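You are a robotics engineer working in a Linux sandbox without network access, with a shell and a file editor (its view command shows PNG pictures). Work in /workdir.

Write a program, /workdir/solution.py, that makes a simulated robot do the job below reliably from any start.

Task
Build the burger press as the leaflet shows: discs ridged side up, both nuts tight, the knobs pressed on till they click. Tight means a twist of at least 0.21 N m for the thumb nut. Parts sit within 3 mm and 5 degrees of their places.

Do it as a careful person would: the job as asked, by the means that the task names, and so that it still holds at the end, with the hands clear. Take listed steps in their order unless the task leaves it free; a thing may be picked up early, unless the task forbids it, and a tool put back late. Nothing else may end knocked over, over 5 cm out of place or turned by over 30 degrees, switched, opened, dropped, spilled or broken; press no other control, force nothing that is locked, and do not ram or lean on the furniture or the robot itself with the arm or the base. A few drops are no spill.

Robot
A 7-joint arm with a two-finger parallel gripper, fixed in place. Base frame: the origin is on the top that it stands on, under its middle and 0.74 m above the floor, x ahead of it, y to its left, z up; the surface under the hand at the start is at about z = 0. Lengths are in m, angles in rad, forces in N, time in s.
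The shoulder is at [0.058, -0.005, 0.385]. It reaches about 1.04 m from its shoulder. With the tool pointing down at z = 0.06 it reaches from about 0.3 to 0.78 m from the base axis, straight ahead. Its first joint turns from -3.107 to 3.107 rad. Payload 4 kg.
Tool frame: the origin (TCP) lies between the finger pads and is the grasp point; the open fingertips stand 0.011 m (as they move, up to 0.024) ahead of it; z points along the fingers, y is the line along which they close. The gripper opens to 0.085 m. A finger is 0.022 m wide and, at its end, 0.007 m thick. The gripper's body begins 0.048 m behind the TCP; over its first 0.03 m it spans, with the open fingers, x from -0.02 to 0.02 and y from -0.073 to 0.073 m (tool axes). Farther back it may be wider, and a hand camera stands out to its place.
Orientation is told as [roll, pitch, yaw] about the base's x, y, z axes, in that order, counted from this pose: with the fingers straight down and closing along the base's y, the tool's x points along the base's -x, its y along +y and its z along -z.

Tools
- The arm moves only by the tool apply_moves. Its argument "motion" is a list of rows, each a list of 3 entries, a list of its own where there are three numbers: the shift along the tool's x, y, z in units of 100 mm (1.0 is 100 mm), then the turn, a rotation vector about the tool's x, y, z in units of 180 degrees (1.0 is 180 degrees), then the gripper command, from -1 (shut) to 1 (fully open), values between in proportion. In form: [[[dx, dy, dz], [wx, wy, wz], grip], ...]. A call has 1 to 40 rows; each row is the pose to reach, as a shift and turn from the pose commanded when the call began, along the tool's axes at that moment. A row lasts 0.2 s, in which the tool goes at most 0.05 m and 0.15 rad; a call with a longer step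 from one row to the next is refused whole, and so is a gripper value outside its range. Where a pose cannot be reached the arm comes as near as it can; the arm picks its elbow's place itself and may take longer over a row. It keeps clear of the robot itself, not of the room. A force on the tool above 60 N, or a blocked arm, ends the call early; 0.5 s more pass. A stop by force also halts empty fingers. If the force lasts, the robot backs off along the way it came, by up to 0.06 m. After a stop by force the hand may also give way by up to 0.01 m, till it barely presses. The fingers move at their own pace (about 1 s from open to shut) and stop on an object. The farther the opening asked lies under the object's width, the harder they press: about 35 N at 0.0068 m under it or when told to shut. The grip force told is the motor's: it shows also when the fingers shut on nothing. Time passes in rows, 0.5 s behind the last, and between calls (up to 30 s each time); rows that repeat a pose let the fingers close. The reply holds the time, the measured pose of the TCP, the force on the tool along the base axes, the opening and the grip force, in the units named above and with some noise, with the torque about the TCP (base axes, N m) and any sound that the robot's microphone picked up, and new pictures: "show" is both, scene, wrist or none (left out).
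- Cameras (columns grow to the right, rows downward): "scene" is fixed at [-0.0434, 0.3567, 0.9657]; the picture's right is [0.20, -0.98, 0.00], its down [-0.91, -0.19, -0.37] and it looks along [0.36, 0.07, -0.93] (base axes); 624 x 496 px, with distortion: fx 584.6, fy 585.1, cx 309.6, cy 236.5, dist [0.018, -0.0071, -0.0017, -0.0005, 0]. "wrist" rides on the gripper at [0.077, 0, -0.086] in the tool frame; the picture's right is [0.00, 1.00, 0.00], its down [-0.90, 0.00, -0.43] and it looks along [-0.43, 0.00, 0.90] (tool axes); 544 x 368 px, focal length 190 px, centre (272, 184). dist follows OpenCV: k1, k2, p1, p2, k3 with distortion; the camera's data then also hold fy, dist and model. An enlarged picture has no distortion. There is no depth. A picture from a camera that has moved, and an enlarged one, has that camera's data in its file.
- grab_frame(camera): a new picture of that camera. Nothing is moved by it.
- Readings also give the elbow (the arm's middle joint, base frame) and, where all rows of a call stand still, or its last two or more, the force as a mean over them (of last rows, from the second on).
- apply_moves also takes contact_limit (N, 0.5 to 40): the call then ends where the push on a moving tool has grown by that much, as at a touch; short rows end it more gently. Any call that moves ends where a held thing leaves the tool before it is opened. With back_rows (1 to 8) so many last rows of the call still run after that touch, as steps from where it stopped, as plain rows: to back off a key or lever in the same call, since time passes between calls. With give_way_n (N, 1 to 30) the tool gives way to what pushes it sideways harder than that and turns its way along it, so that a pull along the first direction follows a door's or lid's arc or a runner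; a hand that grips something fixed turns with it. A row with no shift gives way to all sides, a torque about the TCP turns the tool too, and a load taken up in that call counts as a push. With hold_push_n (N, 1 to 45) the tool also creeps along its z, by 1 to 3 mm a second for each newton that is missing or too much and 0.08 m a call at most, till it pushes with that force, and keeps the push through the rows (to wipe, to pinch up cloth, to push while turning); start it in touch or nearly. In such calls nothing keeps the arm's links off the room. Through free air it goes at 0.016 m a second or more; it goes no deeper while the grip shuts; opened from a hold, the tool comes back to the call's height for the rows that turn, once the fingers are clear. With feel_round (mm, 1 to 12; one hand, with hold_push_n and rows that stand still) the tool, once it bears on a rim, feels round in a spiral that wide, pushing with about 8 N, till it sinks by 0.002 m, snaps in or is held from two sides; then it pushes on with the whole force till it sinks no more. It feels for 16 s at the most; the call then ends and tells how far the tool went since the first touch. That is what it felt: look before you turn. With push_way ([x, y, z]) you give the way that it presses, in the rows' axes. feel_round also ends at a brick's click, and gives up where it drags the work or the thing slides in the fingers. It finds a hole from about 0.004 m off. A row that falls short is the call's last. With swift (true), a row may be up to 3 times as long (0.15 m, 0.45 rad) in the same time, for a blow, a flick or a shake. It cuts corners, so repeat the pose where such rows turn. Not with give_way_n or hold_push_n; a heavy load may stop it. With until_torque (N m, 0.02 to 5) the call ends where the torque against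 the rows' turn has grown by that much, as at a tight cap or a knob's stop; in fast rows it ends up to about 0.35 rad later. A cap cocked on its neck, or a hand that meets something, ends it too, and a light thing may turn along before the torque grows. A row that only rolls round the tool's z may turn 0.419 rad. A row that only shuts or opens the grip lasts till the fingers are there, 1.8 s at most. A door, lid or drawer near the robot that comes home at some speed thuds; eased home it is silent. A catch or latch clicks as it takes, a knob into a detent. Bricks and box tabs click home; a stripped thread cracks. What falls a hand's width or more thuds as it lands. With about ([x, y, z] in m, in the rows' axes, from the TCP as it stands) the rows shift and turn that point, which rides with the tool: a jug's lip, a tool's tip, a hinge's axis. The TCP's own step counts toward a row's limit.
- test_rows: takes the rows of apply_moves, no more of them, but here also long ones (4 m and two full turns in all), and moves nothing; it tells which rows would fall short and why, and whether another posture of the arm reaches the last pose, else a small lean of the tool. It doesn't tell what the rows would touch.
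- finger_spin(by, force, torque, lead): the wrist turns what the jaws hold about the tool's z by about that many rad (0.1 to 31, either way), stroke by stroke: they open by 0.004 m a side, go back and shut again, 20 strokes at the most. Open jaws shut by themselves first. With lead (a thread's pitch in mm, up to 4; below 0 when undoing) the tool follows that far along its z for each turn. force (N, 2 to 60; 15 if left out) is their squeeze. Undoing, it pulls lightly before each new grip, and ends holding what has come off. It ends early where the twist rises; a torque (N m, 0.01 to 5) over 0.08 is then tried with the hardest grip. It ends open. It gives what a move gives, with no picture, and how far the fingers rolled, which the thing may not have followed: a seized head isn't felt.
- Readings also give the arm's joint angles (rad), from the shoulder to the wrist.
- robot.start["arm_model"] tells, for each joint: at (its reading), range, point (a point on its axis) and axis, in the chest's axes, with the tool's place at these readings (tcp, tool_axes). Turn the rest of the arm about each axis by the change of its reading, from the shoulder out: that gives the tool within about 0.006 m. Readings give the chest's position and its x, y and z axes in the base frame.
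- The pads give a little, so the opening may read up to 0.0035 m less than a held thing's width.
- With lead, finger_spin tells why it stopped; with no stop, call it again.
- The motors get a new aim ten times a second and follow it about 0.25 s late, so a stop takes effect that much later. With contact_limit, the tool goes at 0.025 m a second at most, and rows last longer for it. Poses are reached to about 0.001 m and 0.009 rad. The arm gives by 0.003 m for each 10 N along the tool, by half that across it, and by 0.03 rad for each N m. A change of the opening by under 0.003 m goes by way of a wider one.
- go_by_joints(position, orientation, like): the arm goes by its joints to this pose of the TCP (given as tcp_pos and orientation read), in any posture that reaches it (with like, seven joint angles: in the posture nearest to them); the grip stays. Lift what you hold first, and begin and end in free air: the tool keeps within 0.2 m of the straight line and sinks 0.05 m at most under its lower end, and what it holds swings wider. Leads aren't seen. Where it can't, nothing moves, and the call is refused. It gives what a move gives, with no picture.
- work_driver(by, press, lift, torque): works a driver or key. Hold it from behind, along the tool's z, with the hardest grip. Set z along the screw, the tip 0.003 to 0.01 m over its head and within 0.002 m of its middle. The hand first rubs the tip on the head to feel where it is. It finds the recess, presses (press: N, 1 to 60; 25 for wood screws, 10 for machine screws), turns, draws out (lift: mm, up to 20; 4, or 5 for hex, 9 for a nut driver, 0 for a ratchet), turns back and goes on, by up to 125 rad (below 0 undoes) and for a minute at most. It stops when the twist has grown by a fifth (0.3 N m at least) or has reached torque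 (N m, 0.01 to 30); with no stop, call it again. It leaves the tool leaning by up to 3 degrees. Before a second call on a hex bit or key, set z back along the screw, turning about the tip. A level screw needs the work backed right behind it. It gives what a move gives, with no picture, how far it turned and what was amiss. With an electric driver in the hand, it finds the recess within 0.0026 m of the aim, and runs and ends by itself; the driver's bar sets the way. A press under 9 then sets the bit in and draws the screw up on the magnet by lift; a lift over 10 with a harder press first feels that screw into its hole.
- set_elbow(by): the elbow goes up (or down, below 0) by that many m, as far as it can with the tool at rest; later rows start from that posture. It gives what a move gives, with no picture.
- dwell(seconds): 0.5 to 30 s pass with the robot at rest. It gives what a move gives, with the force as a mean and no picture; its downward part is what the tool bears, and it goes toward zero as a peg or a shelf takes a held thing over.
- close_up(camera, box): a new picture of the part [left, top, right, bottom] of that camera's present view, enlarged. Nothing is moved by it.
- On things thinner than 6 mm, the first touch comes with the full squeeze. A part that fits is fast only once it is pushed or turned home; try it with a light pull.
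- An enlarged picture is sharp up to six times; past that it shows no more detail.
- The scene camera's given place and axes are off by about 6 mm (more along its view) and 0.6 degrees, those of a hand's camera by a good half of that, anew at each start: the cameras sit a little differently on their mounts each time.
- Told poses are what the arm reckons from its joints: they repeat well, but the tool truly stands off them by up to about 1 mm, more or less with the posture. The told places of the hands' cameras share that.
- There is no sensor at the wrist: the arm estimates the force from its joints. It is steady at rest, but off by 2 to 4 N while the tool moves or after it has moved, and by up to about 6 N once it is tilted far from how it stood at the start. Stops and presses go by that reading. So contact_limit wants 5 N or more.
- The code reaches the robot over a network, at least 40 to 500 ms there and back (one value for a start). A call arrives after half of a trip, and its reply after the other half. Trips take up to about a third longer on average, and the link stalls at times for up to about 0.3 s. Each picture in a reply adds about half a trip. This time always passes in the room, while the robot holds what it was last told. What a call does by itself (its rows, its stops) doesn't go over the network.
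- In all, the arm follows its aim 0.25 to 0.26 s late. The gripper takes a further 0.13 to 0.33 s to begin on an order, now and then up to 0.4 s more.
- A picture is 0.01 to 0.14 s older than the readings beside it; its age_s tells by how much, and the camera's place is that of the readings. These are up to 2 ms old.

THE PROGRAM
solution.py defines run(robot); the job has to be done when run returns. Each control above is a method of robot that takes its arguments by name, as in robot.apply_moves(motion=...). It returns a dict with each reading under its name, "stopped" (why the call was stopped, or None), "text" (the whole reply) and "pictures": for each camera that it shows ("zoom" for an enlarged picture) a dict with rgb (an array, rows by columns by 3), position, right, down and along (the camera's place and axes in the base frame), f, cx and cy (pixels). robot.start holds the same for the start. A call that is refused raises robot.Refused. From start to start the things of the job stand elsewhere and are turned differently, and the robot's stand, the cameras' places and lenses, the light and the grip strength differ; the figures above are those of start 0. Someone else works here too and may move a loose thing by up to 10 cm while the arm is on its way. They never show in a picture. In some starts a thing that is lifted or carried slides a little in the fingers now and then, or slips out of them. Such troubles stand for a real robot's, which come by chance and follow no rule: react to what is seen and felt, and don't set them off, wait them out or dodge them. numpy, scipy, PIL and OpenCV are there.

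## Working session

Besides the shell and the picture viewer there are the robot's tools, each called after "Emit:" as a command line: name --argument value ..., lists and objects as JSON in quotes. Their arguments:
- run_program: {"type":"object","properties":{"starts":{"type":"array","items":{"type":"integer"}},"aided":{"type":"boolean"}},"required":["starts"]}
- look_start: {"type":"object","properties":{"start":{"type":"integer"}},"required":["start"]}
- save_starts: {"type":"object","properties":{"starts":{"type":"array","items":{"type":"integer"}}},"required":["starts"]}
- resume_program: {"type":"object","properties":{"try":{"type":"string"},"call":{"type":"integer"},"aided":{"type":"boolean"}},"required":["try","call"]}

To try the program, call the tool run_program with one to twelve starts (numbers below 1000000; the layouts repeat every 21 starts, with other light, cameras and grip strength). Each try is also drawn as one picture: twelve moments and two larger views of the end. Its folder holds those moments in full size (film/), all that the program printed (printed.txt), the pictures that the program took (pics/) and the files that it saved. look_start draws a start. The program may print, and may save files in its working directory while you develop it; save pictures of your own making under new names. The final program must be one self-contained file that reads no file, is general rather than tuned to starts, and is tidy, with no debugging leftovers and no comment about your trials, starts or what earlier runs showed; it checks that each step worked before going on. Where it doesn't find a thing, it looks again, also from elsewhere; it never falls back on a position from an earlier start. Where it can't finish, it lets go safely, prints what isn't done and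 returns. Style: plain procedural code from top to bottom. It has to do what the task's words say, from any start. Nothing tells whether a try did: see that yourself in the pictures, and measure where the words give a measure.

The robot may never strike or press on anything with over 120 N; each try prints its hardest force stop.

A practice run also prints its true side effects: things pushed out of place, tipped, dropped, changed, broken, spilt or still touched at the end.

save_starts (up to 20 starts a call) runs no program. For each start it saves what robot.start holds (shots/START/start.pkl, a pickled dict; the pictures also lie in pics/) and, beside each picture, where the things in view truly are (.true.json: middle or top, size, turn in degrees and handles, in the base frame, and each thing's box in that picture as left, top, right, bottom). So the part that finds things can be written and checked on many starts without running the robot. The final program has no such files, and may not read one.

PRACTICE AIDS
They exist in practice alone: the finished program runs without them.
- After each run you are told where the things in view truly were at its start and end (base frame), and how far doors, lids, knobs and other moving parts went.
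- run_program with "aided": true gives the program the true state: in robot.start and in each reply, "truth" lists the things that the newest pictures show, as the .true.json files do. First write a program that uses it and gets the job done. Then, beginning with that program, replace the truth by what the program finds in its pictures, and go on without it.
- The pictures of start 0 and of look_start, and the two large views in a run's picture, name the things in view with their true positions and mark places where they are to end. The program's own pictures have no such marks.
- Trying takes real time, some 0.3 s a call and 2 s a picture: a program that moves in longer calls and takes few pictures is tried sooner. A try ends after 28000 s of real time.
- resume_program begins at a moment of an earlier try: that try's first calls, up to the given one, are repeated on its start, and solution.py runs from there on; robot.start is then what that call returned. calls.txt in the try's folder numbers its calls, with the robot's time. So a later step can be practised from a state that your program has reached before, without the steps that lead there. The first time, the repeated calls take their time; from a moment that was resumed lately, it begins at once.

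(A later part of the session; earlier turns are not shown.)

```bash
cd /workdir && cat src/p3_motion.py
```

```text
# ---------------------------------------------------------------------------
# Reach and free room
# ---------------------------------------------------------------------------
def fingertip(opening):
    """How far the fingertips stand ahead of the TCP."""
    link = 0.057
    return 0.024 - link + np.sqrt(link ** 2 - (opening / 2 - 0.0062) ** 2)


def hand_balls(opening):
    """The hand as balls (x, y, z, radius) in the tool's axes; the fingertips' corners come first."""
    tip, half = fingertip(opening), opening / 2
    balls = [(x, side * (half + y), tip - back, 0) for back in (0, 0.011, 0.022, 0.034)
             for side in (-1, 1) for x in (-0.011, 0, 0.011) for y in (0, 0.0075 + back / 4)]
    for side in (-1, 1):
        root, knuckle = np.array([half + 0.016, tip - 0.048]), np.array([0.04 + 0.52 * half, -0.07])
        for y, z in np.linspace(root, knuckle, 4):
            balls += [(x, side * y, z, 0.012) for x in (-0.008, 0.008)]
        balls += [(0, side * 0.045, -0.085, 0.018), (0.064, side * 0.03, -0.153, 0.018)]
        balls += [(-0.05, side * 0.012, z, 0.015) for z in (-0.096, -0.113)]
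    balls += [(0.08, 0, -0.099, 0.022), (0.064, 0, -0.153, 0.018), (0, 0, -0.09, 0.04), (0, 0, -0.12, 0.04)]
    balls += [(0, 0, z, 0.048) for z in (-0.16, -0.2, -0.24, -0.28)] + [(0, 0, -HAND, 0.065)]
    return np.array(balls)


def part_points(kind):
    """Points that span a part, in its own axes."""
    if kind in BOXES:
        return BOXES[kind] * [(x, y, z) for x in np.linspace(-0.5, 0.5, 17) for y in (-0.5, 0.5) for z in (0, 1)]
    return np.array([r * heading(a) + z * EZ for r, z in PROFILES[kind] for a in np.arange(12) * np.pi / 6])


def part_height(kind):
    return BOXES[kind][2] if kind in BOXES else PROFILES[kind][:, 1].max()


def part_middle(kind, pose):
    return place(pose, EZ * part_height(kind) / 2)


def solids_of(kind, pose):
    """Solids round a part: (pose, three half sizes) is a box, (pose, radius and half height) a cylinder."""
    height = part_height(kind)
    half = BOXES[kind] / 2 if kind in BOXES else [PROFILES[kind][:, 0].max(), height / 2]
    solids = [(EZ * height / 2, half)]
    if kind == "punch":
        solids = [(EZ * height / 2, [0.007, height / 2]), (EZ * 0.006, [half[0], 0.006])]
    if kind == "base":
        solids += [([x, 0, POST_TOP / 2], [0.006, POST_TOP / 2]) for x in (-POST_X, POST_X)]
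    if kind == "pale board":
        solids += [(foot + EZ * BOXES["rib"] / 2, BOXES["rib"] / 2) for foot in RIBS]
    return [(pose @ pose_of(middle), np.array(half)) for middle, half in solids]


def robot_solids():
    """The robot's own foot, plate, column and mast."""
    return [(pose_of([0, 0, 0]), np.array([0.109, 0.043])),
            (pose_of([0, 0, 0.05]), np.array([0.09, 0.03])),
            (pose_of([0.01, 0.0415, 0.0815]), np.array([0.11, 0.175, 0.015])),
            (pose_of([0.06, 0, 0.27]), np.array([0.052, 0.175])),
            (pose_of([-0.054, 0.19, 0.5]), np.array([0.045, 0.41]))]


def obstacles(without=()):
    """Everything known but the table top, the boards and the things named."""
    solids = robot_solids() + state["room"]
    for thing in state["things"]:
        if not any(thing is other for other in without):
            solids += solids_of(thing["kind"], thing["pose"])
    return solids


def distance_to(solids, points):
    """The distance of each point from the nearest solid; below zero inside one."""
    flat = points.reshape(-1, 3)
    nearest = np.full(len(flat), 1.0)
    for pose, half in solids:
        x, y, z = np.abs(local(pose, flat)).T
        over = np.array([x, y, z] if len(half) == 3 else [np.hypot(x, y), z]) - half[:, None]
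        outside = np.sqrt((np.maximum(over, 0) ** 2).sum(0))
        nearest = np.minimum(nearest, outside + np.minimum(over.max(0), 0))
    return nearest.reshape(points.shape[:-1])


def carried_balls():
    """The hand as it now is, with what it holds."""
    balls = hand_balls(state["opening"])
    if state["held"] is None:
        return balls
    points = place(state["held"]["pose"], part_points(state["held"]["kind"]))
    return np.vstack([balls, np.column_stack([points, np.zeros(len(points))])])


def spread(poses, balls):
    poses = np.asarray(poses)
    return balls[:, :3] @ poses[:, :3, :3].transpose(0, 2, 1) + poses[:, None, :3, 3]


def clearance(poses, balls, solids):
    return (distance_to(solids, spread(poses, balls)) - balls[:, 3]).min(1)


def lowest(poses, balls):
    """How near the balls come to the table and the boards."""
    points = spread(poses, balls)
    return (np.minimum(points[..., 2], distance_to(state["boards"], points)) - balls[:, 3]).min(1)


def wrist_of(poses):
    """Where the wrist is, seen from the shoulder."""
    return poses[..., :3, 3] - HAND * poses[..., :3, 2] - SHOULDER


def in_reach(poses, slack=0.0):
    """Which poses the elbow and the wrist's bend allow."""
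    poses = np.asarray(poses)
    wrist = wrist_of(poses)
    span, way = norm(wrist), unit(wrist)
    cosine = np.clip((span ** 2 + FOREARM ** 2 - UPPER_ARM ** 2) / (2 * span * FOREARM), -1, 1)[..., None]
    forearm = cosine * way - np.sqrt(1 - cosine ** 2) * unit(EZ - way * way[..., 2:])
    bend = np.arccos(np.clip((forearm * poses[..., :3, 2]).sum(-1), -1, 1))
    return ((span > 0.265 - slack) & (span < 0.716 + slack) & (bend < 1.9 + 8 * slack)
            & (norm(wrist[..., :2]) > 0.16 - slack))


def bearing_and_twist(pose):
    """Which way the arm points, and how far the hand is turned from having its camera outward."""
    wrist = wrist_of(pose)
    x, z = pose[..., :3, 0], pose[..., :3, 2]
    level = x + z * (x[..., 2:] / (1 - z[..., 2:]))
    bearing = np.arctan2(wrist[..., 1], wrist[..., 0])
    return bearing, wrap(np.arctan2(level[..., 1], level[..., 0]) - bearing)


def hand_axes(yaw, pointing=-EZ):
    """Tool axes with the camera on the side of yaw and the fingers along pointing."""
    return swing(-EZ, pointing) @ np.column_stack([heading(yaw), heading(yaw - np.pi / 2), -EZ])


def leaning(bearing, angle):
    return np.sin(angle) * heading(bearing) - np.cos(angle) * EZ


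def bearing_of(point):
    return np.arctan2(point[1] - SHOULDER[1], point[0] - SHOULDER[0])


def least_lean(point, step):
    """The least outward lean of the fingers, in whole steps, with which the TCP reaches the point."""
    bearing = bearing_of(point)
    for lean in sorted(step * np.arange(-12, 13), key=abs):
        if abs(lean) < 0.4 and in_reach(pose_of(point, hand_axes(bearing, leaning(bearing, lean))), 0.01):
            return lean
    return 0.0


def with_span(pose, near, far):
    """The pose, shifted in or out till the wrist's distance from the shoulder lies between near and far."""
    wrist = wrist_of(pose)
    out = norm(wrist[:2])
    limits = np.sqrt(np.maximum(np.array([near, far]) ** 2 - wrist[2] ** 2, 0.16 ** 2))
    return shifted(pose, unit(wrist * [1, 1, 0]) * (np.clip(out, *limits) - out))


def easy_span(*poses):
    """The wrist's comfortable distances from the shoulder, widened toward those of the poses."""
    spans = norm(wrist_of(np.array(poses)))
    return np.clip(spans.min(), 0.26, 0.285), np.clip(spans.max(), 0.7, 0.725)


def raised_to(pose, height):
    return with_span(shifted(pose, EZ * max(height - pose[2, 3], 0)), *easy_span(pose))


def sweep(start, goal):
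    """Poses after start up to goal that keep the wrist within its reach and its turning range."""
    (bearing_a, twist_a), (bearing_b, twist_b) = bearing_and_twist(start), bearing_and_twist(goal)
    wound = state["joints"][4] + state["joints"][6] if start is state["tool"] else 0
    yaw_a, yaw_b = bearing_a + wound + wrap(twist_a - wound), bearing_b + twist_b
    count = int(max(norm(goal[:3, 3] - start[:3, 3]) / 0.025, abs(yaw_b - yaw_a) / 0.15,
                    angle_between(start[:3, 2], goal[:3, 2]) / 0.1)) + 2
    poses = []
    for s in np.linspace(0, 1, count)[1:-1]:
        blend = (1 - s) * start + s * goal
        pose = pose_of(blend[:3, 3], hand_axes(yaw_a + s * (yaw_b - yaw_a), unit(blend[:3, 2])))
        poses.append(with_span(pose, *easy_span(start, goal)))
    return poses + [goal]


def find_route(goal, margin):
    """The lowest way to a pose that keeps that margin from all things between its ends, or None."""
    start, balls, solids = state["tool"], carried_balls(), obstacles()
    exits = (start, shifted(start, 0.07 * heading(bearing_of(start[:3, 3]))), start @ pose_of(-EZ * 0.07))
    detours = ((0.1, 0), (0.1, 0.42), (0.04, 0), (0.04, 0.52))
    for first, (headroom, detour), rise in product(exits, detours, (None, 0, 0.03, 0.06, 0.1, 0.15, 0.2, 0.28)):
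        corners = [first, goal]
        if rise is not None:
            corners[1:1] = [raised_to(pose, max(first[2, 3], goal[2, 3]) + rise) for pose in corners]
            corners[2:2] = [with_span(pose, detour, 1) for pose in corners[1:3] if detour]
        if first is not start:
            corners.insert(0, start)
        poses = np.array([start] + [pose for a, b in zip(corners, corners[1:]) for pose in sweep(a, b)])
        if not in_reach(poses[2:], 0.012).all():
            continue
        room = np.minimum(clearance(poses, balls, solids), (lowest(poses, balls) - 0.015) * 0.025 / headroom)
        needed = np.minimum.reduce([room[end] - 0.003 + 0.2 * norm((poses - poses[end])[:, :2, 3]) for end in (0, -1)])
        if np.all(room >= np.minimum(needed, margin)):
            return list(poses[1:])
    return None


# ---------------------------------------------------------------------------
# Moving
# ---------------------------------------------------------------------------
def note(reply):
    """Keeps the readings of a reply."""
    axes = Rotation.from_euler("xyz", reply["orientation"]).as_matrix() @ np.diag([-1.0, 1.0, -1.0])
    state.update(tool=pose_of(reply["tcp_pos"], axes), opening=reply["width"], joints=reply["joint angles"],
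                 elbow=np.array(reply["elbow"]), heard=state["heard"] + str(reply.get("heard", "")))
    return reply


def rows_to(poses):
    """Rows for poses that follow one another; their turns run on past half a circle."""
    rows, last = [], np.zeros(3)
    for pose in poses:
        step = np.linalg.inv(state["tool"]) @ pose
        short = turn_vector(step)
        last = min((short, short - 2 * np.pi * unit(short)), key=lambda spin: norm(spin - last))
        rows.append([(step[:3, 3] * 10).tolist(), (last / np.pi).tolist(), state["grip"]])
    return rows


def paced(poses, stride):
    """The way through the poses, cut into rows that start and end gently."""
    poses = [state["tool"]] + list(poses)
    turns = [turn_vector(b[:3, :3] @ a[:3, :3].T) for a, b in zip(poses, poses[1:])]
    shifts = np.diff([pose[:3, 3] for pose in poses], axis=0)
    lengths = np.maximum(np.maximum(norm(shifts) / stride, norm(np.array(turns)) / 0.135), 1e-6)
    ends = np.cumsum(lengths)
    marks = [ends[-1]]
    if ends[-1] > 1:
        marks = list(np.linspace(0.45, ends[-1] - 0.35, int(ends[-1] - 0.8) + 2)) + marks
    rows = []
    for mark in marks:
        i = min(np.searchsorted(ends, mark), len(ends) - 1)
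        s = 1 - (ends[i] - mark) / lengths[i]
        rows.append(pose_of(poses[i][:3, 3] + s * shifts[i], turn(s * turns[i]) @ poses[i][:3, :3]))
    return rows


def follow(poses, stride=0.045, **options):
    """Goes through the poses; tells whether the last was reached."""
    rows = paced(poses, stride)
    for first in range(0, len(rows), 40):
        batch = rows[first:first + 40]
        reply = note(state["robot"].apply_moves(motion=rows_to(batch), **options))
        miss = np.linalg.inv(state["tool"]) @ batch[-1]
        if reply["stopped"] or norm(miss[:3, 3]) > 0.006 or norm(turn_vector(miss)) > 0.04:
            return False
    return True


def shift_by(shift, stride=0.045, **options):
    return follow([shifted(state["tool"], shift)], stride, **options)


def feel_way(goal, stride, limit):
    """Goes to a pose; tells whether it got there. A touch counts when it comes twice at the same spot."""
    back, touch = unit(state["tool"][:3, 3] - goal[:3, 3]), np.full(3, np.inf)
    for _ in range(4):
        if follow([goal], stride, contact_limit=limit):
            return True
        if norm(state["tool"][:3, 3] - touch) < 0.003:
            break
        touch = state["tool"][:3, 3]
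        shift_by(0.005 * back)
    return False


def arm_can_follow(poses):
    last = len(poses) - 1
    keep = np.union1d(np.linspace(0, last, min(len(poses), 38)).astype(int), [max(last - 1, 0)])
    try:
        return "fall short" not in state["robot"].test_rows(motion=rows_to([poses[i] for i in keep]))["text"]
    except state["robot"].Refused:
        return False


def go_to(goal, then=(), margin=0.025):
    """Goes to a pose by a clear way, provided that the arm could go on through the poses of then."""
    route = find_route(goal, margin)
    if route is None or not arm_can_follow(route + list(then)):
        return False
    return follow(route, 0.03 if state["held"] else 0.045)


def lift_to(height):
    """Raises the hand by a clear way, or else gently straight up; tells whether it got there."""
    if not go_to(raised_to(state["tool"], height), margin=0.01):
        follow([raised_to(state["tool"], z) for z in np.linspace(0, height, 20)], 0.01, contact_limit=15)
    return state["tool"][2, 3] > height - 0.08


def unwind():
    """Lifts the empty hand high and takes the arm by its joints into a plain posture."""
    if state["held"] or not lift_to(0.38):
        return
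    bearing = float(state["ahead"] + np.clip(bearing_and_twist(state["tool"])[0] - state["ahead"], -0.6, 0.3))
    for out, twist in product((0.42, 0.32, 0.52), (0, -1.5, 1.5)):
        try:
            note(state["robot"].go_by_joints(position=(SHOULDER + out * heading(bearing)).tolist(),
                                             orientation=[0, 0, float(wrap(bearing + twist + np.pi))],
                                             like=[bearing, 0.3, 0, 1.6, 0, 1.25, twist]))
            return
        except state["robot"].Refused:
            continue


def wrist_turned_over():
    roll, bend = state["joints"][4:6]
    return abs(roll) > (1.7 if bend < 0 else 2.2)


def travel(goal, then=(), margin=0.025):
    """Lifts an elbow that has wandered to one side and undoes a wrist that has turned over, then goes to the pose."""
    way = wrist_of(state["tool"])
    if angle_between(np.cross(way, state["elbow"] - SHOULDER), np.cross(way, EZ)) > 0.7:
        note(state["robot"].set_elbow(by=0.3))
    if wrist_turned_over():
        unwind()
    return go_to(goal, then, margin)


def set_opening(opening):
    state["grip"] = float(np.clip(2 * opening / FULL_OPEN - 1, -1, 1))
    note(state["robot"].apply_moves(motion=rows_to([state["tool"]])))


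# ---------------------------------------------------------------------------
# Taking pictures
# ---------------------------------------------------------------------------
def wrist_view(picture):
    """A view from the hand's camera, placed by the tool's readings."""
    view = make_view(picture)
    state["tool"] = pose_of(state["tool"][:3, 3], view["told"][:3, :3] @ MOUNT[:3, :3].T)
    view.update(told=state["tool"] @ MOUNT, opening=state["opening"])
    return view


def close_up(corner, size):
    box = [int(v) for v in (*corner, *(corner + size))]
    return state["robot"].close_up(camera="wrist", box=box)["pictures"]["zoom"]


def snap(points, margin):
    """An enlarged picture that takes in the points, with a margin in metres."""
    seen = local(state["tool"] @ MOUNT @ state["camera_fix"], np.atleast_2d(points))
    scale = FOCUS / np.maximum(seen[:, 2:], 0.03)
    low, high = ((seen[:, :2] - margin) * scale).min(0), ((seen[:, :2] + margin) * scale).max(0)
    size = np.ceil(PICTURE * np.clip(((high - low) / PICTURE).max(), 1 / 6, 1))
    return wrist_view(close_up(np.clip(np.round((PICTURE + low + high - size) / 2), 0, PICTURE - size), size))


def wide_view():
    """All that the hand's camera sees past the fingers, joined from six enlarged pictures."""
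    size = PICTURE // 3 + 2
    tiles = [close_up(np.array([left, top]), size) for top in (0, size[1] - 3)
             for left in (0, (PICTURE[0] - size[0]) // 2, PICTURE[0] - size[0])]
    first = tiles[0]
    whole = np.zeros((2 * PICTURE[1] - 16, 3 * PICTURE[0] - 20, 3), np.uint8)
    for tile in tiles:
        k = first["f"] / tile["f"]
        move = np.array([[k, 0, first["cx"] - k * tile["cx"]], [0, k, first["cy"] - k * tile["cy"]]])
        cv2.warpAffine(np.ascontiguousarray(tile["rgb"], dtype=np.uint8), move, whole.shape[1::-1], whole,
                       cv2.INTER_LINEAR, cv2.BORDER_TRANSPARENT)
    return wrist_view(dict(first, rgb=whole))


def go_to_see(point, distance, earlier=(), without=(), twists=(-1.6, -0.8, 0, 0.8, 1.6)):
    """Takes the camera to a clear view of the point, from another side than the earlier views."""
    bearing = bearing_of(point)
    sides = [(-leaning(bearing + a, slant), k * distance, 2 * abs(slant - 0.5) + 2 * (k - 1))
             for a in np.arange(12) * np.pi / 6 for slant in (0.3, 0.5, 0.7, 0.9) for k in (1, 1.3, 1.7)]
    ways, distances, side_costs = (np.array(column) for column in zip(*sides))
    eyes = point + ways * distances[:, None]
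    for view in earlier:
        apart = np.arccos(np.clip(ways @ unit(view["told"][:3, 3] - point), -1, 1))
        side_costs += 8 * np.maximum(0.7 - apart, 0)
    sight_lines = point + ways[:, None] * np.linspace(0.02, distance, 24)[:, None]
    side_costs += 120 * np.maximum(0.02 - distance_to(obstacles(without), sight_lines).min(1), 0)
    poses, costs = [], []
    for lean in (-0.6, -0.3, 0, 0.3, 0.6, 0.9):
        for twist in twists:
            axes = hand_axes(bearing + twist, leaning(bearing, lean))
            seen = -ways @ axes @ MOUNT[:3, :3]
            across, down = (seen[:, :2] / np.maximum(seen[:, 2:], 0.01)).T
            turning = norm(turn_vector(axes @ state["tool"][:3, :3].T))
            for i in np.flatnonzero((np.abs(across) < 0.7) & (down > -0.55) & (down < 0.02)):
                poses.append(pose_of(eyes[i] - axes @ MOUNT[:3, 3], axes))
                costs.append(side_costs[i] + 0.5 * turning + 0.3 * abs(twist) + 0.5 * abs(lean)
                             + 2 * norm(poses[-1][:3, 3] - state["tool"][:3, 3]))
    poses = np.array(poses)[np.argsort(costs)]
    poses = poses[in_reach(poses, -0.01)][:250]
    if len(poses):
        balls = carried_balls()
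        poses = poses[(clearance(poses, balls, obstacles()) > 0.025) & (lowest(poses, balls) > 0.065)]
    return any(travel(pose) for pose in poses[:40:4])


def overview(bearing, lean, out, height):
    """A wide view from high above the table, or None if the arm cannot get there."""
    for way in (bearing, 0.9 * bearing, 0.8 * bearing, 0.7 * bearing):
        position = SHOULDER * [1, 1, 0] + out * heading(way) + height * EZ
        if travel(pose_of(position, hand_axes(bearing, leaning(bearing, lean)))):
            return wide_view()
    return None
```

```bash
cd /workdir && cat src/p4_find.py
```

```text
# ---------------------------------------------------------------------------
# Finding things. A chart is a picture laid flat on a level plane.
# ---------------------------------------------------------------------------
PITCH = 1.5 * MM
SURE, LIKELY = 0.6, 0.42
# Midway between the table and the top of a board
FLOOR = 4 * MM
WOOD = np.array([0.23, 0.34, 0.0], np.float32)
COLOURS = {"knob": "red", "nut": "brass", "sleeve": "black", "disc": "pale", "bridge": "grey",
           "base": "green", "dark board": "dark", "pale board": "pale"}
# Radius and height of the circle by which a kind is spotted
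MARKS = {"disc": (0.026, 0.011), "ring": (0.0287, 0.036), "punch": (0.0265, 0.012), "bridge": (0.006, 0.016)}
# The angles of a part's axis from upright: the usual ones, all that are tried, and when it lies on its side
TILTS = {"disc": [0, 0.3, np.pi], "ring": [0, 0.3, 1.57], "punch": [0, 0.2, 1.82], "sleeve": [0, 0.8, 1.57],
         "nut": [0, 0.7, 1.57, np.pi], "knob": [0, 1.1, 1.57, np.pi]}
ALL_TILTS = [0, 0.3, 0.7, 1.1, 1.57, 1.85, 2.4, 2.85, np.pi]
LYING = {"disc": 1.57, "ring": 1.57, "punch": 1.82, "sleeve": 1.57, "bridge": 1.57}
# Parts that look much alike when turned over about this height
WAISTS = {"disc": 5.5 * MM, "nut": 11.5 * MM, "knob": 20 * MM}


def tints(rgb):
    """Redness, yellowness and lightness."""
    r, g, b = np.moveaxis(np.log(rgb + np.float32(4)), -1, 0)
    return np.stack([r - g, g - b, g], axis=-1)


def learn_light(views):
    """Takes the camera's colour cast and brightness from the table's wood."""
    seen = np.vstack([tints(view["rgb"][::6, ::6]).reshape(-1, 3) for view in views])
    warm = seen[(seen[:, 0] > 0.13) & (seen[:, 0] < 0.45) & (seen[:, 1] > 0.27) & (seen[:, 1] < 0.6)]
    state["cast"] = np.median(warm if len(warm) > 100 else seen, axis=0) - WOOD


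def coloured(rgb, colour):
    red, yellow, light = np.moveaxis(tints(rgb) - state["cast"], -1, 0)
    if colour == "red":
        return (red > 0.45) & (red - yellow > 0.35)
    if colour == "brass":
        glaring = (light > 0.33) & (red < 0.12) & (yellow - red > 0.08)
        return (yellow > 0.62) & (yellow - red > 0.42) | glaring
    if colour == "green":
        return (red < -0.07) & (yellow - red > 0.12)
    if colour == "black":
        return (light + 1.3 * np.maximum(yellow, 0) < -0.35) & (np.abs(red - 0.16) < 0.23) & (yellow < 0.6)
    if colour == "wood":
        return (np.abs(red - 0.26) < 0.13) & (np.abs(yellow - 0.37) < 0.19)
    low, high = {"dark": (-9, -0.35), "pale": (-0.1, 9), "grey": (-0.7, 9)}[colour]
    return (np.abs(red - 0.04) < 0.13) & (np.abs(yellow) < 0.19) & (light > low) & (light < high)


def chart_points(area, cells, height):
    """Where cells (column, row) of a chart lie; an area is a middle and a half width."""
    middle, half = area
    flat = middle[:2] - half + np.asarray(cells) * PITCH
    return np.concatenate([flat, np.full(flat.shape[:-1] + (1,), height)], axis=-1)


def chart(view, area, height):
    count, camera = int(2 * area[1] / PITCH), camera_of(view)
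    lens = np.array([[view["f"], 0, view["centre"][0]], [0, view["f"], view["centre"][1]], EZ])
    plane = np.column_stack([EX * PITCH, EY * PITCH, chart_points(area, [0, 0], height) - camera[:3, 3]])
    return cv2.warpPerspective(cv2.GaussianBlur(view["rgb"], (0, 0), 0.6), lens @ camera[:3, :3].T @ plane,
                               (count, count), flags=cv2.INTER_LINEAR | cv2.WARP_INVERSE_MAP,
                               borderMode=cv2.BORDER_REPLICATE)


def on_table(points, margin):
    return local(state["front"], points)[..., 1] > margin


def on_bare_wood(points, radius):
    """Which points were seen to have mostly bare table round them."""
    near = np.array([np.sum(norm(state["bare"] - point) < radius) for point in points])
    return near * (8 * PITCH) ** 2 > 0.7 * np.pi * radius ** 2


def unhidden(view, points):
    """Which points are over the table and in sight, and not behind the robot or the furniture."""
    eye = camera_of(view)[:3, 3]
    good = in_sight(view, points) & on_table(points, 0)
    rays = points[good] + np.linspace(0, 0.55, 14)[:, None, None] * (eye - points[good])
    good[good] = distance_to(robot_solids() + state["room"], rays).min(0) > 0
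    return good


def chart_cover(view, area, height):
    """Which cells of a chart show the table."""
    count = int(2 * area[1] / PITCH)
    marks = (np.arange(count // 6) + 0.5) * count / (count // 6)
    good = unhidden(view, chart_points(area, np.dstack(np.meshgrid(marks, marks)), height))
    return cv2.resize(good.astype(np.float32), (count, count)) > 0.5


def colour_chart(views, area, height, colour):
    """For each cell, the share of the views that show that colour there."""
    covers = [chart_cover(view, area, height) for view in views]
    hits = sum(coloured(chart(view, area, height), colour) & cover for view, cover in zip(views, covers))
    return (hits / np.maximum(sum(covers), 1)).astype(np.float32)


def peaks(response, least, most, apart):
    """The cells of the highest local maxima."""
    window = np.ones((2 * int(apart / PITCH) + 1,) * 2, np.uint8)
    rows, columns = np.nonzero((response > least) & (response >= cv2.dilate(response, window)))
    best = np.argsort(-response[rows, columns])[:most]
    return np.column_stack([columns[best], rows[best]])


def edge_field(rgb):
    """For each cell, the cosine and sine of twice its gradient's angle, fading where there is no edge."""
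    image = np.sqrt(rgb + np.float32(16))
    gx, gy = cv2.Sobel(image, -1, 1, 0), cv2.Sobel(image, -1, 0, 1)
    xx, yy, xy = (cv2.transform(a * b, np.ones((1, 3))) for a, b in ((gx, gx), (gy, gy), (gx, gy)))
    return np.array([xx - yy, 2 * xy]) / (xx + yy + 16)


def circle_response(rgb, radius):
    """How well the edges round each cell make a circle."""
    width = MM + radius / 20
    reach = int((radius + 2 * width) / PITCH)
    y, x = np.mgrid[-reach:reach + 1, -reach:reach + 1] * PITCH
    band = np.exp(-0.5 * ((np.hypot(x, y) - radius) / width) ** 2)
    angle = 2 * np.arctan2(y, x)
    return sum(cv2.filter2D(field, -1, wave * band / band.sum())
               for field, wave in zip(edge_field(rgb), (np.cos(angle), np.sin(angle))))


def bridge_guesses(holes):
    """Poses of a bridge whose holes would fall on at least three of those seen."""
    guesses = []
    apart = norm(holes[:, None] - holes)
    for i, j in zip(*np.nonzero(np.abs(apart / (POST_X + MOULD_X) - 1) < 0.09)):
        way = (holes[j] - holes[i]) / (POST_X + MOULD_X)
        middle = holes[i] + POST_X * way
        misses = [norm(holes - middle - x * way).min() for x in (-MOULD_X, POST_X)]
        if min(misses) < 0.003:
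            pose = pose_of(middle - EZ * part_height("bridge"), turn(EZ * np.arctan2(way[1], way[0])))
            guesses.append((np.minimum(misses, 0.006).sum(), pose))
    return [pose for _, pose in sorted(guesses, key=lambda guess: guess[0])[:5]]


def upright_guesses(view, area, kind, floor):
    """Rough poses at which the view may show a part of that kind standing at that height."""
    radius, height = MARKS.get(kind, (None, part_height(kind) / 2))
    rgb, cover = chart(view, area, floor + height), chart_cover(view, area, floor + height)
    if radius is None:
        mask = (coloured(rgb, COLOURS[kind]) & cover).astype(np.float32)
        response = cv2.GaussianBlur(mask, (0, 0), 0.009 / PITCH) - cv2.blur(mask, (int(0.075 / PITCH),) * 2)
    else:
        response = circle_response(rgb, radius) * cover
    if kind == "bridge":
        return bridge_guesses(chart_points(area, peaks(response, 0.15, 80, 0.008), floor + height))
    cells = peaks(response, 0.2, 8 if radius else 6, 0.015)
    return [pose_of(point) for point in chart_points(area, cells, floor)]


def lying_guesses(view, area, kind, floor, tilt):
    """Rough poses at which the view's edges match the outline of such a part on its side."""
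    eye, tile, reach = camera_of(view)[:3, 3], 64, 90
    lying = pose_of([0, 0, 0], turn(EX * tilt)) @ pose_of(-EZ * part_height(kind) / 2)
    height = floor - place(lying, part_points(kind))[:, 2].min()
    cover = chart_cover(view, area, height)
    fields = [cv2.GaussianBlur(field, (0, 0), 1) for field in edge_field(chart(view, area, height)) * cover]
    windows = sliding_window_view(np.pad(fields, [(0, 0)] + [(reach, reach + tile)] * 2), (tile, tile), (1, 2))
    found = []
    for left, top in product(range(0, len(cover), tile), repeat=2):
        if cover[top:top + tile, left:left + tile].mean() < 0.15:
            continue
        middle = chart_points(area, [left + tile // 2, top + tile // 2], height)
        for yaw in np.radians(np.arange(0, 360 if kind == "punch" else 180, 2.5 if kind == "bridge" else 10)):
            pose = pose_of(middle, turn(EZ * yaw)) @ lying
            edges = model_edges(kind, local(pose, eye))[::2]
            rays = place(pose, [edges[:, :3], edges[:, :3] + 1e-4 * edges[:, 3:]]) - eye
            cells, onward = (eye + rays * (height - eye[2]) / rays[..., 2:] - middle)[..., :2] / PITCH
            angle = 2 * np.arctan2(*(onward - cells).T[::-1])
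            columns, rows = (np.clip(cells, -reach, reach).round().astype(int) + reach + [left, top]).T
            response = -np.tensordot(np.float32([np.cos(angle), np.sin(angle)]), windows[:, rows, columns], 2)
            _, score, _, cell = cv2.minMaxLoc(response / len(edges))
            found.append((score, shifted(pose, np.append(np.array(cell) - tile // 2, 0) * PITCH)))
    guesses = []
    for _, pose in sorted(found, key=lambda guess: -guess[0])[:60]:
        if sum(norm(part_middle(kind, pose) - part_middle(kind, other)) < 0.03 for other in guesses) < 2:
            guesses.append(pose)
    return guesses[:6]


def cocked_guesses(view):
    """Rough poses at which the view may show a punch that is cocked in the mouth of a ring."""
    def merit(pose):
        found = edge_matches("stem", pose, view, 0.015)
        return edge_support(found).mean() * found["share"] ** 0.3 if found else 0

    guesses = []
    for x in (x for kind, x in steps_left() if kind == "punch"):
        mouth = place(seat_of("ring", x), EZ * part_height("ring"))
        poses = [pose_of(mouth, turn([a, b, 0])) @ pose_of(-EZ * 0.006)
                 for a, b in product(np.linspace(-1.4, 1.4, 41), repeat=2) if np.hypot(a, b) < 1.45]
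        guesses += sorted(poses, key=merit, reverse=True)[:4]
    return guesses


def fallen_guesses(view, area, kind):
    """Rough poses at which the view may show a part that has fallen over, or onto the press."""
    press = (state["base"]["pose"][:3, 3], 0.144)
    guesses = [pose for floor in (0.02, 0.04, 0.056, 0.08) for pose in upright_guesses(view, press, kind, floor)]
    for floor, tilt in [(0.02, 1.5), (0.04, 1.5)] * (kind in LYING) + [(0.035, 1.1), (0.035, 0.6)] * (kind == "punch"):
        guesses += lying_guesses(view, press, kind, floor, tilt)
    guesses = [pose for pose in guesses if over_base([pose[:3, 3], part_middle(kind, pose)])]
    if kind == "punch":
        guesses += cocked_guesses(view)
    return (lying_guesses(view, area, kind, FLOOR, LYING[kind]) if kind in LYING else []) + guesses


def over_base(points):
    """Whether any of the points lies over the base."""
    return np.all(np.abs(local(state["base"]["pose"], points))[..., :2] < BOXES["base"][:2] / 2, axis=-1).any()


def likeness(kind, pose, views):
    """How well the views bear out a part at that pose by its edges and its colour, from 0 to 1."""
    scores = []
    for view, score in zip(views, edge_scores(kind, pose, views)):
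        if np.isnan(score):
            continue
        if kind in COLOURS:
            middle = part_middle(kind, pose)
            points = middle + 0.7 * (place(pose, part_points(kind)) - middle)
            columns, rows = project(view, points[in_sight(view, points)]).round().astype(int).T
            share = coloured(view["rgb"][rows, columns], COLOURS[kind]).sum() / max(len(rows), 1)
            score *= min(0.4 + share, 1)
        scores.append(score)
    return np.mean(sorted(scores)[-3:]) if scores else 0.0


def tilted_axes(tilts):
    """Directions all round at those angles from upright."""
    return [-leaning(a, tilt) for tilt in tilts
            for a in np.linspace(0, 2 * np.pi, 1 + int(9.5 * np.sqrt(np.sin(tilt))), endpoint=False)]


def settle(kind, guess, views, thorough=False):
    """The pose near the guess that the views bear out best, as (likeness, pose)."""
    def fitted(start):
        basis = freedom(0.004, [0.25, 0.05, 0.02] if kind == "bridge" else [0.12, 0.12, 0], start[:3, :3])
        pose = fit(kind, start, views, basis, 0.008, tries=12)
        points = place(pose, part_points(kind))
        above = min(points[:, 2].min(), distance_to(solids_of("base", state["base"]["pose"]), points).min())
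        return likeness(kind, pose, views) + 20 * min(above + 0.004, 0) - 0.04 * (pose[2, 2] < 0.9), pose

    def turned(pose, height, spin):
        pivot = place(pose, EZ * height)
        return fitted(pose_of(pivot, spin) @ shifted(pose, -pivot))

    results = [fitted(guess)]
    if (thorough or kind not in MARKS or results[0][0] > 0.25) and results[0][0] < SURE:
        height = MARKS[kind][1] if kind in MARKS and guess[2, 2] > 0.9 else part_height(kind) / 2
        if kind == "bridge":
            roll, pitch = 0.45 * guess[:3, 0], 0.2 * np.cross(EZ, guess[:3, 0])
            spins = turn([roll, -roll, pitch, -pitch])
        else:
            spins = [swing(guess[:3, 2], axis) for axis in tilted_axes(ALL_TILTS if thorough else TILTS[kind])]
        results += [turned(guess, height, spin) for spin in spins]
    if thorough:
        pose = max(results, key=lambda result: result[0])[1]
        results.append(fitted(pose))
        if kind in WAISTS:
            results.append(turned(pose, WAISTS[kind], turn(np.pi * pose[:3, 0])))
    score, pose = max(results, key=lambda result: result[0])
    if kind in ("ring", "sleeve", "bridge") and pose[2, 2] < 0:
        pose = pose @ pose_of(EZ * part_height(kind), turn(EX * np.pi))
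    return score, pose


def overlap(a, b):
    """Whether two things would take up the same room."""
    return any(distance_to(solids_of(one["kind"], one["pose"]), part_middle(other["kind"], other["pose"])) < 0.006
               for one, other in ((a, b), (b, a)))


def is_another(found, views, sought=None):
    """Whether what was found is just the press, or a known part that is still in its place."""
    for other in state["things"]:
        if other is not sought and other is not state["base"] and overlap(found, other):
            if other["kind"] == found["kind"]:
                return True
            if "step" not in other:
                score, pose = settle(other["kind"], other["pose"], views)
                if score > LIKELY and overlap(found, dict(other, pose=pose)):
                    return True
    return all(own_share(found["kind"], found["pose"], view) < 0.5 for view in views)


def own_share(kind, pose, view):
    """How much of a part's likeness rests neither on the edges of the press nor on one straight line."""
    found, eye = edge_matches(kind, pose, view, MM), camera_of(view)[:3, 3]
    if found is None:
        return 0.0
    press = np.vstack([place(thing["pose"], model_edges(thing["kind"], local(thing["pose"], eye))[:, :3])
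                       for thing in state["things"] if "step" in thing or thing is state["base"]])
    own = (unit(found["points"] - eye) @ unit(press - eye).T).max(1) < np.cos(0.0015 / norm(pose[:3, 3] - eye))
    support, normals = edge_support(found), unit(found["pull"])
    main = np.linalg.eigh((normals.T * support) @ normals)[1][:, -1]
    crosswise = np.average(support, weights=1.001 - (normals @ main) ** 2)
    alone = support[own].sum() / max(own.sum(), 0.7 * len(own) / found["share"])
    return min(min(alone, 1.4 * crosswise) / (support.mean() + 1e-9), 1)


def find_parts(views, area, kinds, fallen=False, sought=None):
    """The sought or yet unknown parts of those kinds in the views, the surest first; with fallen, in odd poses too."""
    found = []
    for kind in kinds:
        tried = []
        guesses = [guess for view in views for guess in upright_guesses(view, area, kind, FLOOR)]
        if fallen:
            guesses += fallen_guesses(views[-1], area, kind)
        for guess in guesses:
            if any(norm((guess - other)[:3, 3]) + 0.05 * norm((guess - other)[:3, 2]) < near for other, near in tried):
                continue
            showing = [view for view in views if unhidden(view, part_middle(kind, guess)[None])[0]]
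            score, pose = settle(kind, guess, showing)
            score *= max([own_share(kind, pose, view) for view in showing], default=0)
            tried.append((guess, 0.02 if score > SURE else 0.005))
            found.append({"kind": kind, "pose": pose, "score": score * (0.85 if len(showing) == 1 else 1)})
    kept = []
    for thing in sorted(found, key=lambda thing: -thing["score"]):
        if thing["score"] > 0.3 and not any(overlap(thing, other) for other in kept):
            kept.append(thing)
    return [thing for thing in kept if not is_another(thing, views, sought)]


def find_box(views, area, kind):
    """The pose of the base or of a board, by its colour and outline, or None."""
    size, coarse = BOXES[kind], 3
    mask = colour_chart(views, area, size[2], COLOURS[kind])[::coarse, ::coarse]
    y, x = np.mgrid[-48:49, -48:49] * PITCH * coarse
    best, pose = 0.4, None
    for yaw in np.arange(60) * np.pi / 60:
        beyond = (np.abs(np.dstack([x, y]) @ turn(EZ * yaw)[:2, :2]) - size[:2] / 2).max(-1)
        inside, rim = beyond < 0, (beyond > 0) & (beyond < 0.02)
        _, score, _, cell = cv2.minMaxLoc(cv2.filter2D(mask, -1, inside / inside.sum() - 0.7 * rim / rim.sum()))
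        if score > best:
            best, pose = score, pose_of(chart_points(area, np.array(cell) * coarse, 0), turn(EZ * yaw))
    if pose is None:
        return None
    pose = fit(kind, pose, views, freedom([0.004, 0.004, 0], [0, 0, 0.03]), 0.01)
    if kind == "pale board":
        quarters = [pose @ pose_of([0, 0, 0], turn(EZ * k * np.pi / 2)) for k in range(4)]
        pose = max(quarters, key=lambda board: sum(likeness("rib", board @ pose_of(foot), views) for foot in RIBS))
    return pose


def features_of(rgb):
    """The pixels and codes of a picture's distinctive spots, found strip by strip to spare memory."""
    grey, pixels, codes = cv2.cvtColor(rgb, cv2.COLOR_RGB2GRAY), [], []
    for left in range(0, grey.shape[1] - 40, 400):
        marks, found = cv2.SIFT_create(1000).detectAndCompute(grey[:, left:left + 412], None)
        pixels += [np.add(mark.pt, [left, 0]) for mark in marks]
        codes += list(found) if marks else []
    return np.array(pixels), np.array(codes)


def raised_points(views):
    """Points above the table that two of the views agree on."""
    for view in views:
        if "features" not in view:
            view["features"] = features_of(view["rgb"])
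    points = [np.zeros((0, 3))]
    for a, b in combinations([view for view in views if len(view["features"][0]) > 10], 2):
        matches = cv2.BFMatcher().knnMatch(a["features"][1], b["features"][1], k=2)
        pairs = np.array([(m.queryIdx, m.trainIdx) for m, n in matches if m.distance < 0.75 * n.distance], int)
        rays = []
        for view, index in zip((a, b), pairs.reshape(-1, 2).T):
            flat = (view["features"][0][index] - view["centre"]) / view["f"]
            rays.append(unit(np.column_stack([flat, np.ones(len(flat))]) @ camera_of(view)[:3, :3].T))
        gap, normal = camera_of(b)[:3, 3] - camera_of(a)[:3, 3], np.cross(*rays)
        depth = (np.cross(gap, rays[1]) * normal).sum(1) / np.maximum((normal ** 2).sum(1), 1e-9)
        good = (np.abs(unit(normal) @ gap) < 0.012) & (norm(normal) > 0.12) & (depth > 0.2)
        points.append((camera_of(a)[:3, 3] + depth[:, None] * rays[0])[good])
    points = np.vstack(points)
    return points[(points[:, 2] > 0.03) & (points[:, 2] < 0.35)]


def find_leaflet(views):
    """The pose of the slanting leaflet, its y up the slope, or None."""
    points, chance, best = raised_points(views), np.random.default_rng(0), []
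    for _ in range(400 if len(points) > 20 else 0):
        a, b, c = points[chance.choice(len(points), 3, replace=False)]
        normal = unit(np.cross(b - a, c - a))
        near = points[np.abs((points - a) @ normal) < 0.008]
        if 0.3 < abs(normal[2]) < 0.85 and len(near) > len(best):
            best = near
    if len(best) < 20:
        return None
    best = best[norm(best - np.median(best, axis=0)) < 0.35]
    normal = np.linalg.svd(best - best.mean(0), full_matrices=False)[2][2]
    normal *= np.sign(normal[2])
    level = unit(np.cross(EZ, normal))
    pose = pose_of(best.mean(0), np.column_stack([level, np.cross(normal, level), normal]))
    pose = pose @ pose_of([np.percentile(local(pose, best)[:, 0], [2, 98]).mean(),
                           BOXES["leaflet"][1] / 2 - pose[2, 3] / pose[2, 1], 0])
    fits = [fit("leaflet", pose @ pose_of(EX * x), views, freedom([0.012, 0.005, 0.005], 0.02, pose[:3, :3]), 0.025)
            for x in np.arange(-4, 5) * 0.025]
    return max(fits, key=lambda sheet: likeness("leaflet", sheet, views))


def map_room(views, area):
    """Notes the leaflet, what stands beside it, the walls and the bare table; tells whether that worked."""
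    state.update(room=[], front=pose_of(-9 * EY))
    leaflet = find_leaflet(views)
    if leaflet is None:
        return False
    half = BOXES["leaflet"] / 2
    foot = pose_of(place(leaflet, -EY * half) * [1, 1, 0], turn(EZ * np.arctan2(leaflet[1, 0], leaflet[0, 0])))
    back = local(foot, place(leaflet, EY * half))[1] + 0.03
    room = [(leaflet @ pose_of(-EZ * 0.1), half + EZ * 0.1), (foot @ pose_of(EY * (back + 1)), np.array([3, 1, 3]))]
    state["room"] = list(room)
    wood = cv2.erode((colour_chart(views, area, 0, "wood") > 0.4).astype(np.uint8), np.ones((9, 9), np.uint8))
    bare = local(foot, chart_points(area, np.argwhere(wood[::8, ::8])[:, ::-1] * 8, 0))
    if len(bare) < 100:
        return False
    for side in (-1, 1):
        beside = (foot @ pose_of([side * (half[0] + 0.1), back / 2 + 0.01, 0]), np.array([0.1, back / 2, 0.11]))
        if (distance_to([beside], place(foot, bare)) < 0).sum() * (8 * PITCH) ** 2 < 0.4 * 0.2 * back:
            room.append(beside)
        room.append((foot @ pose_of(EX * side * (np.percentile(side * bare[:, 0], 99.7) + 1)), np.array([1, 3, 3])))
    state.update(room=room, bare=place(foot, bare), front=foot @ pose_of(EY * np.percentile(bare[:, 1], 0.5)))
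    return True
```

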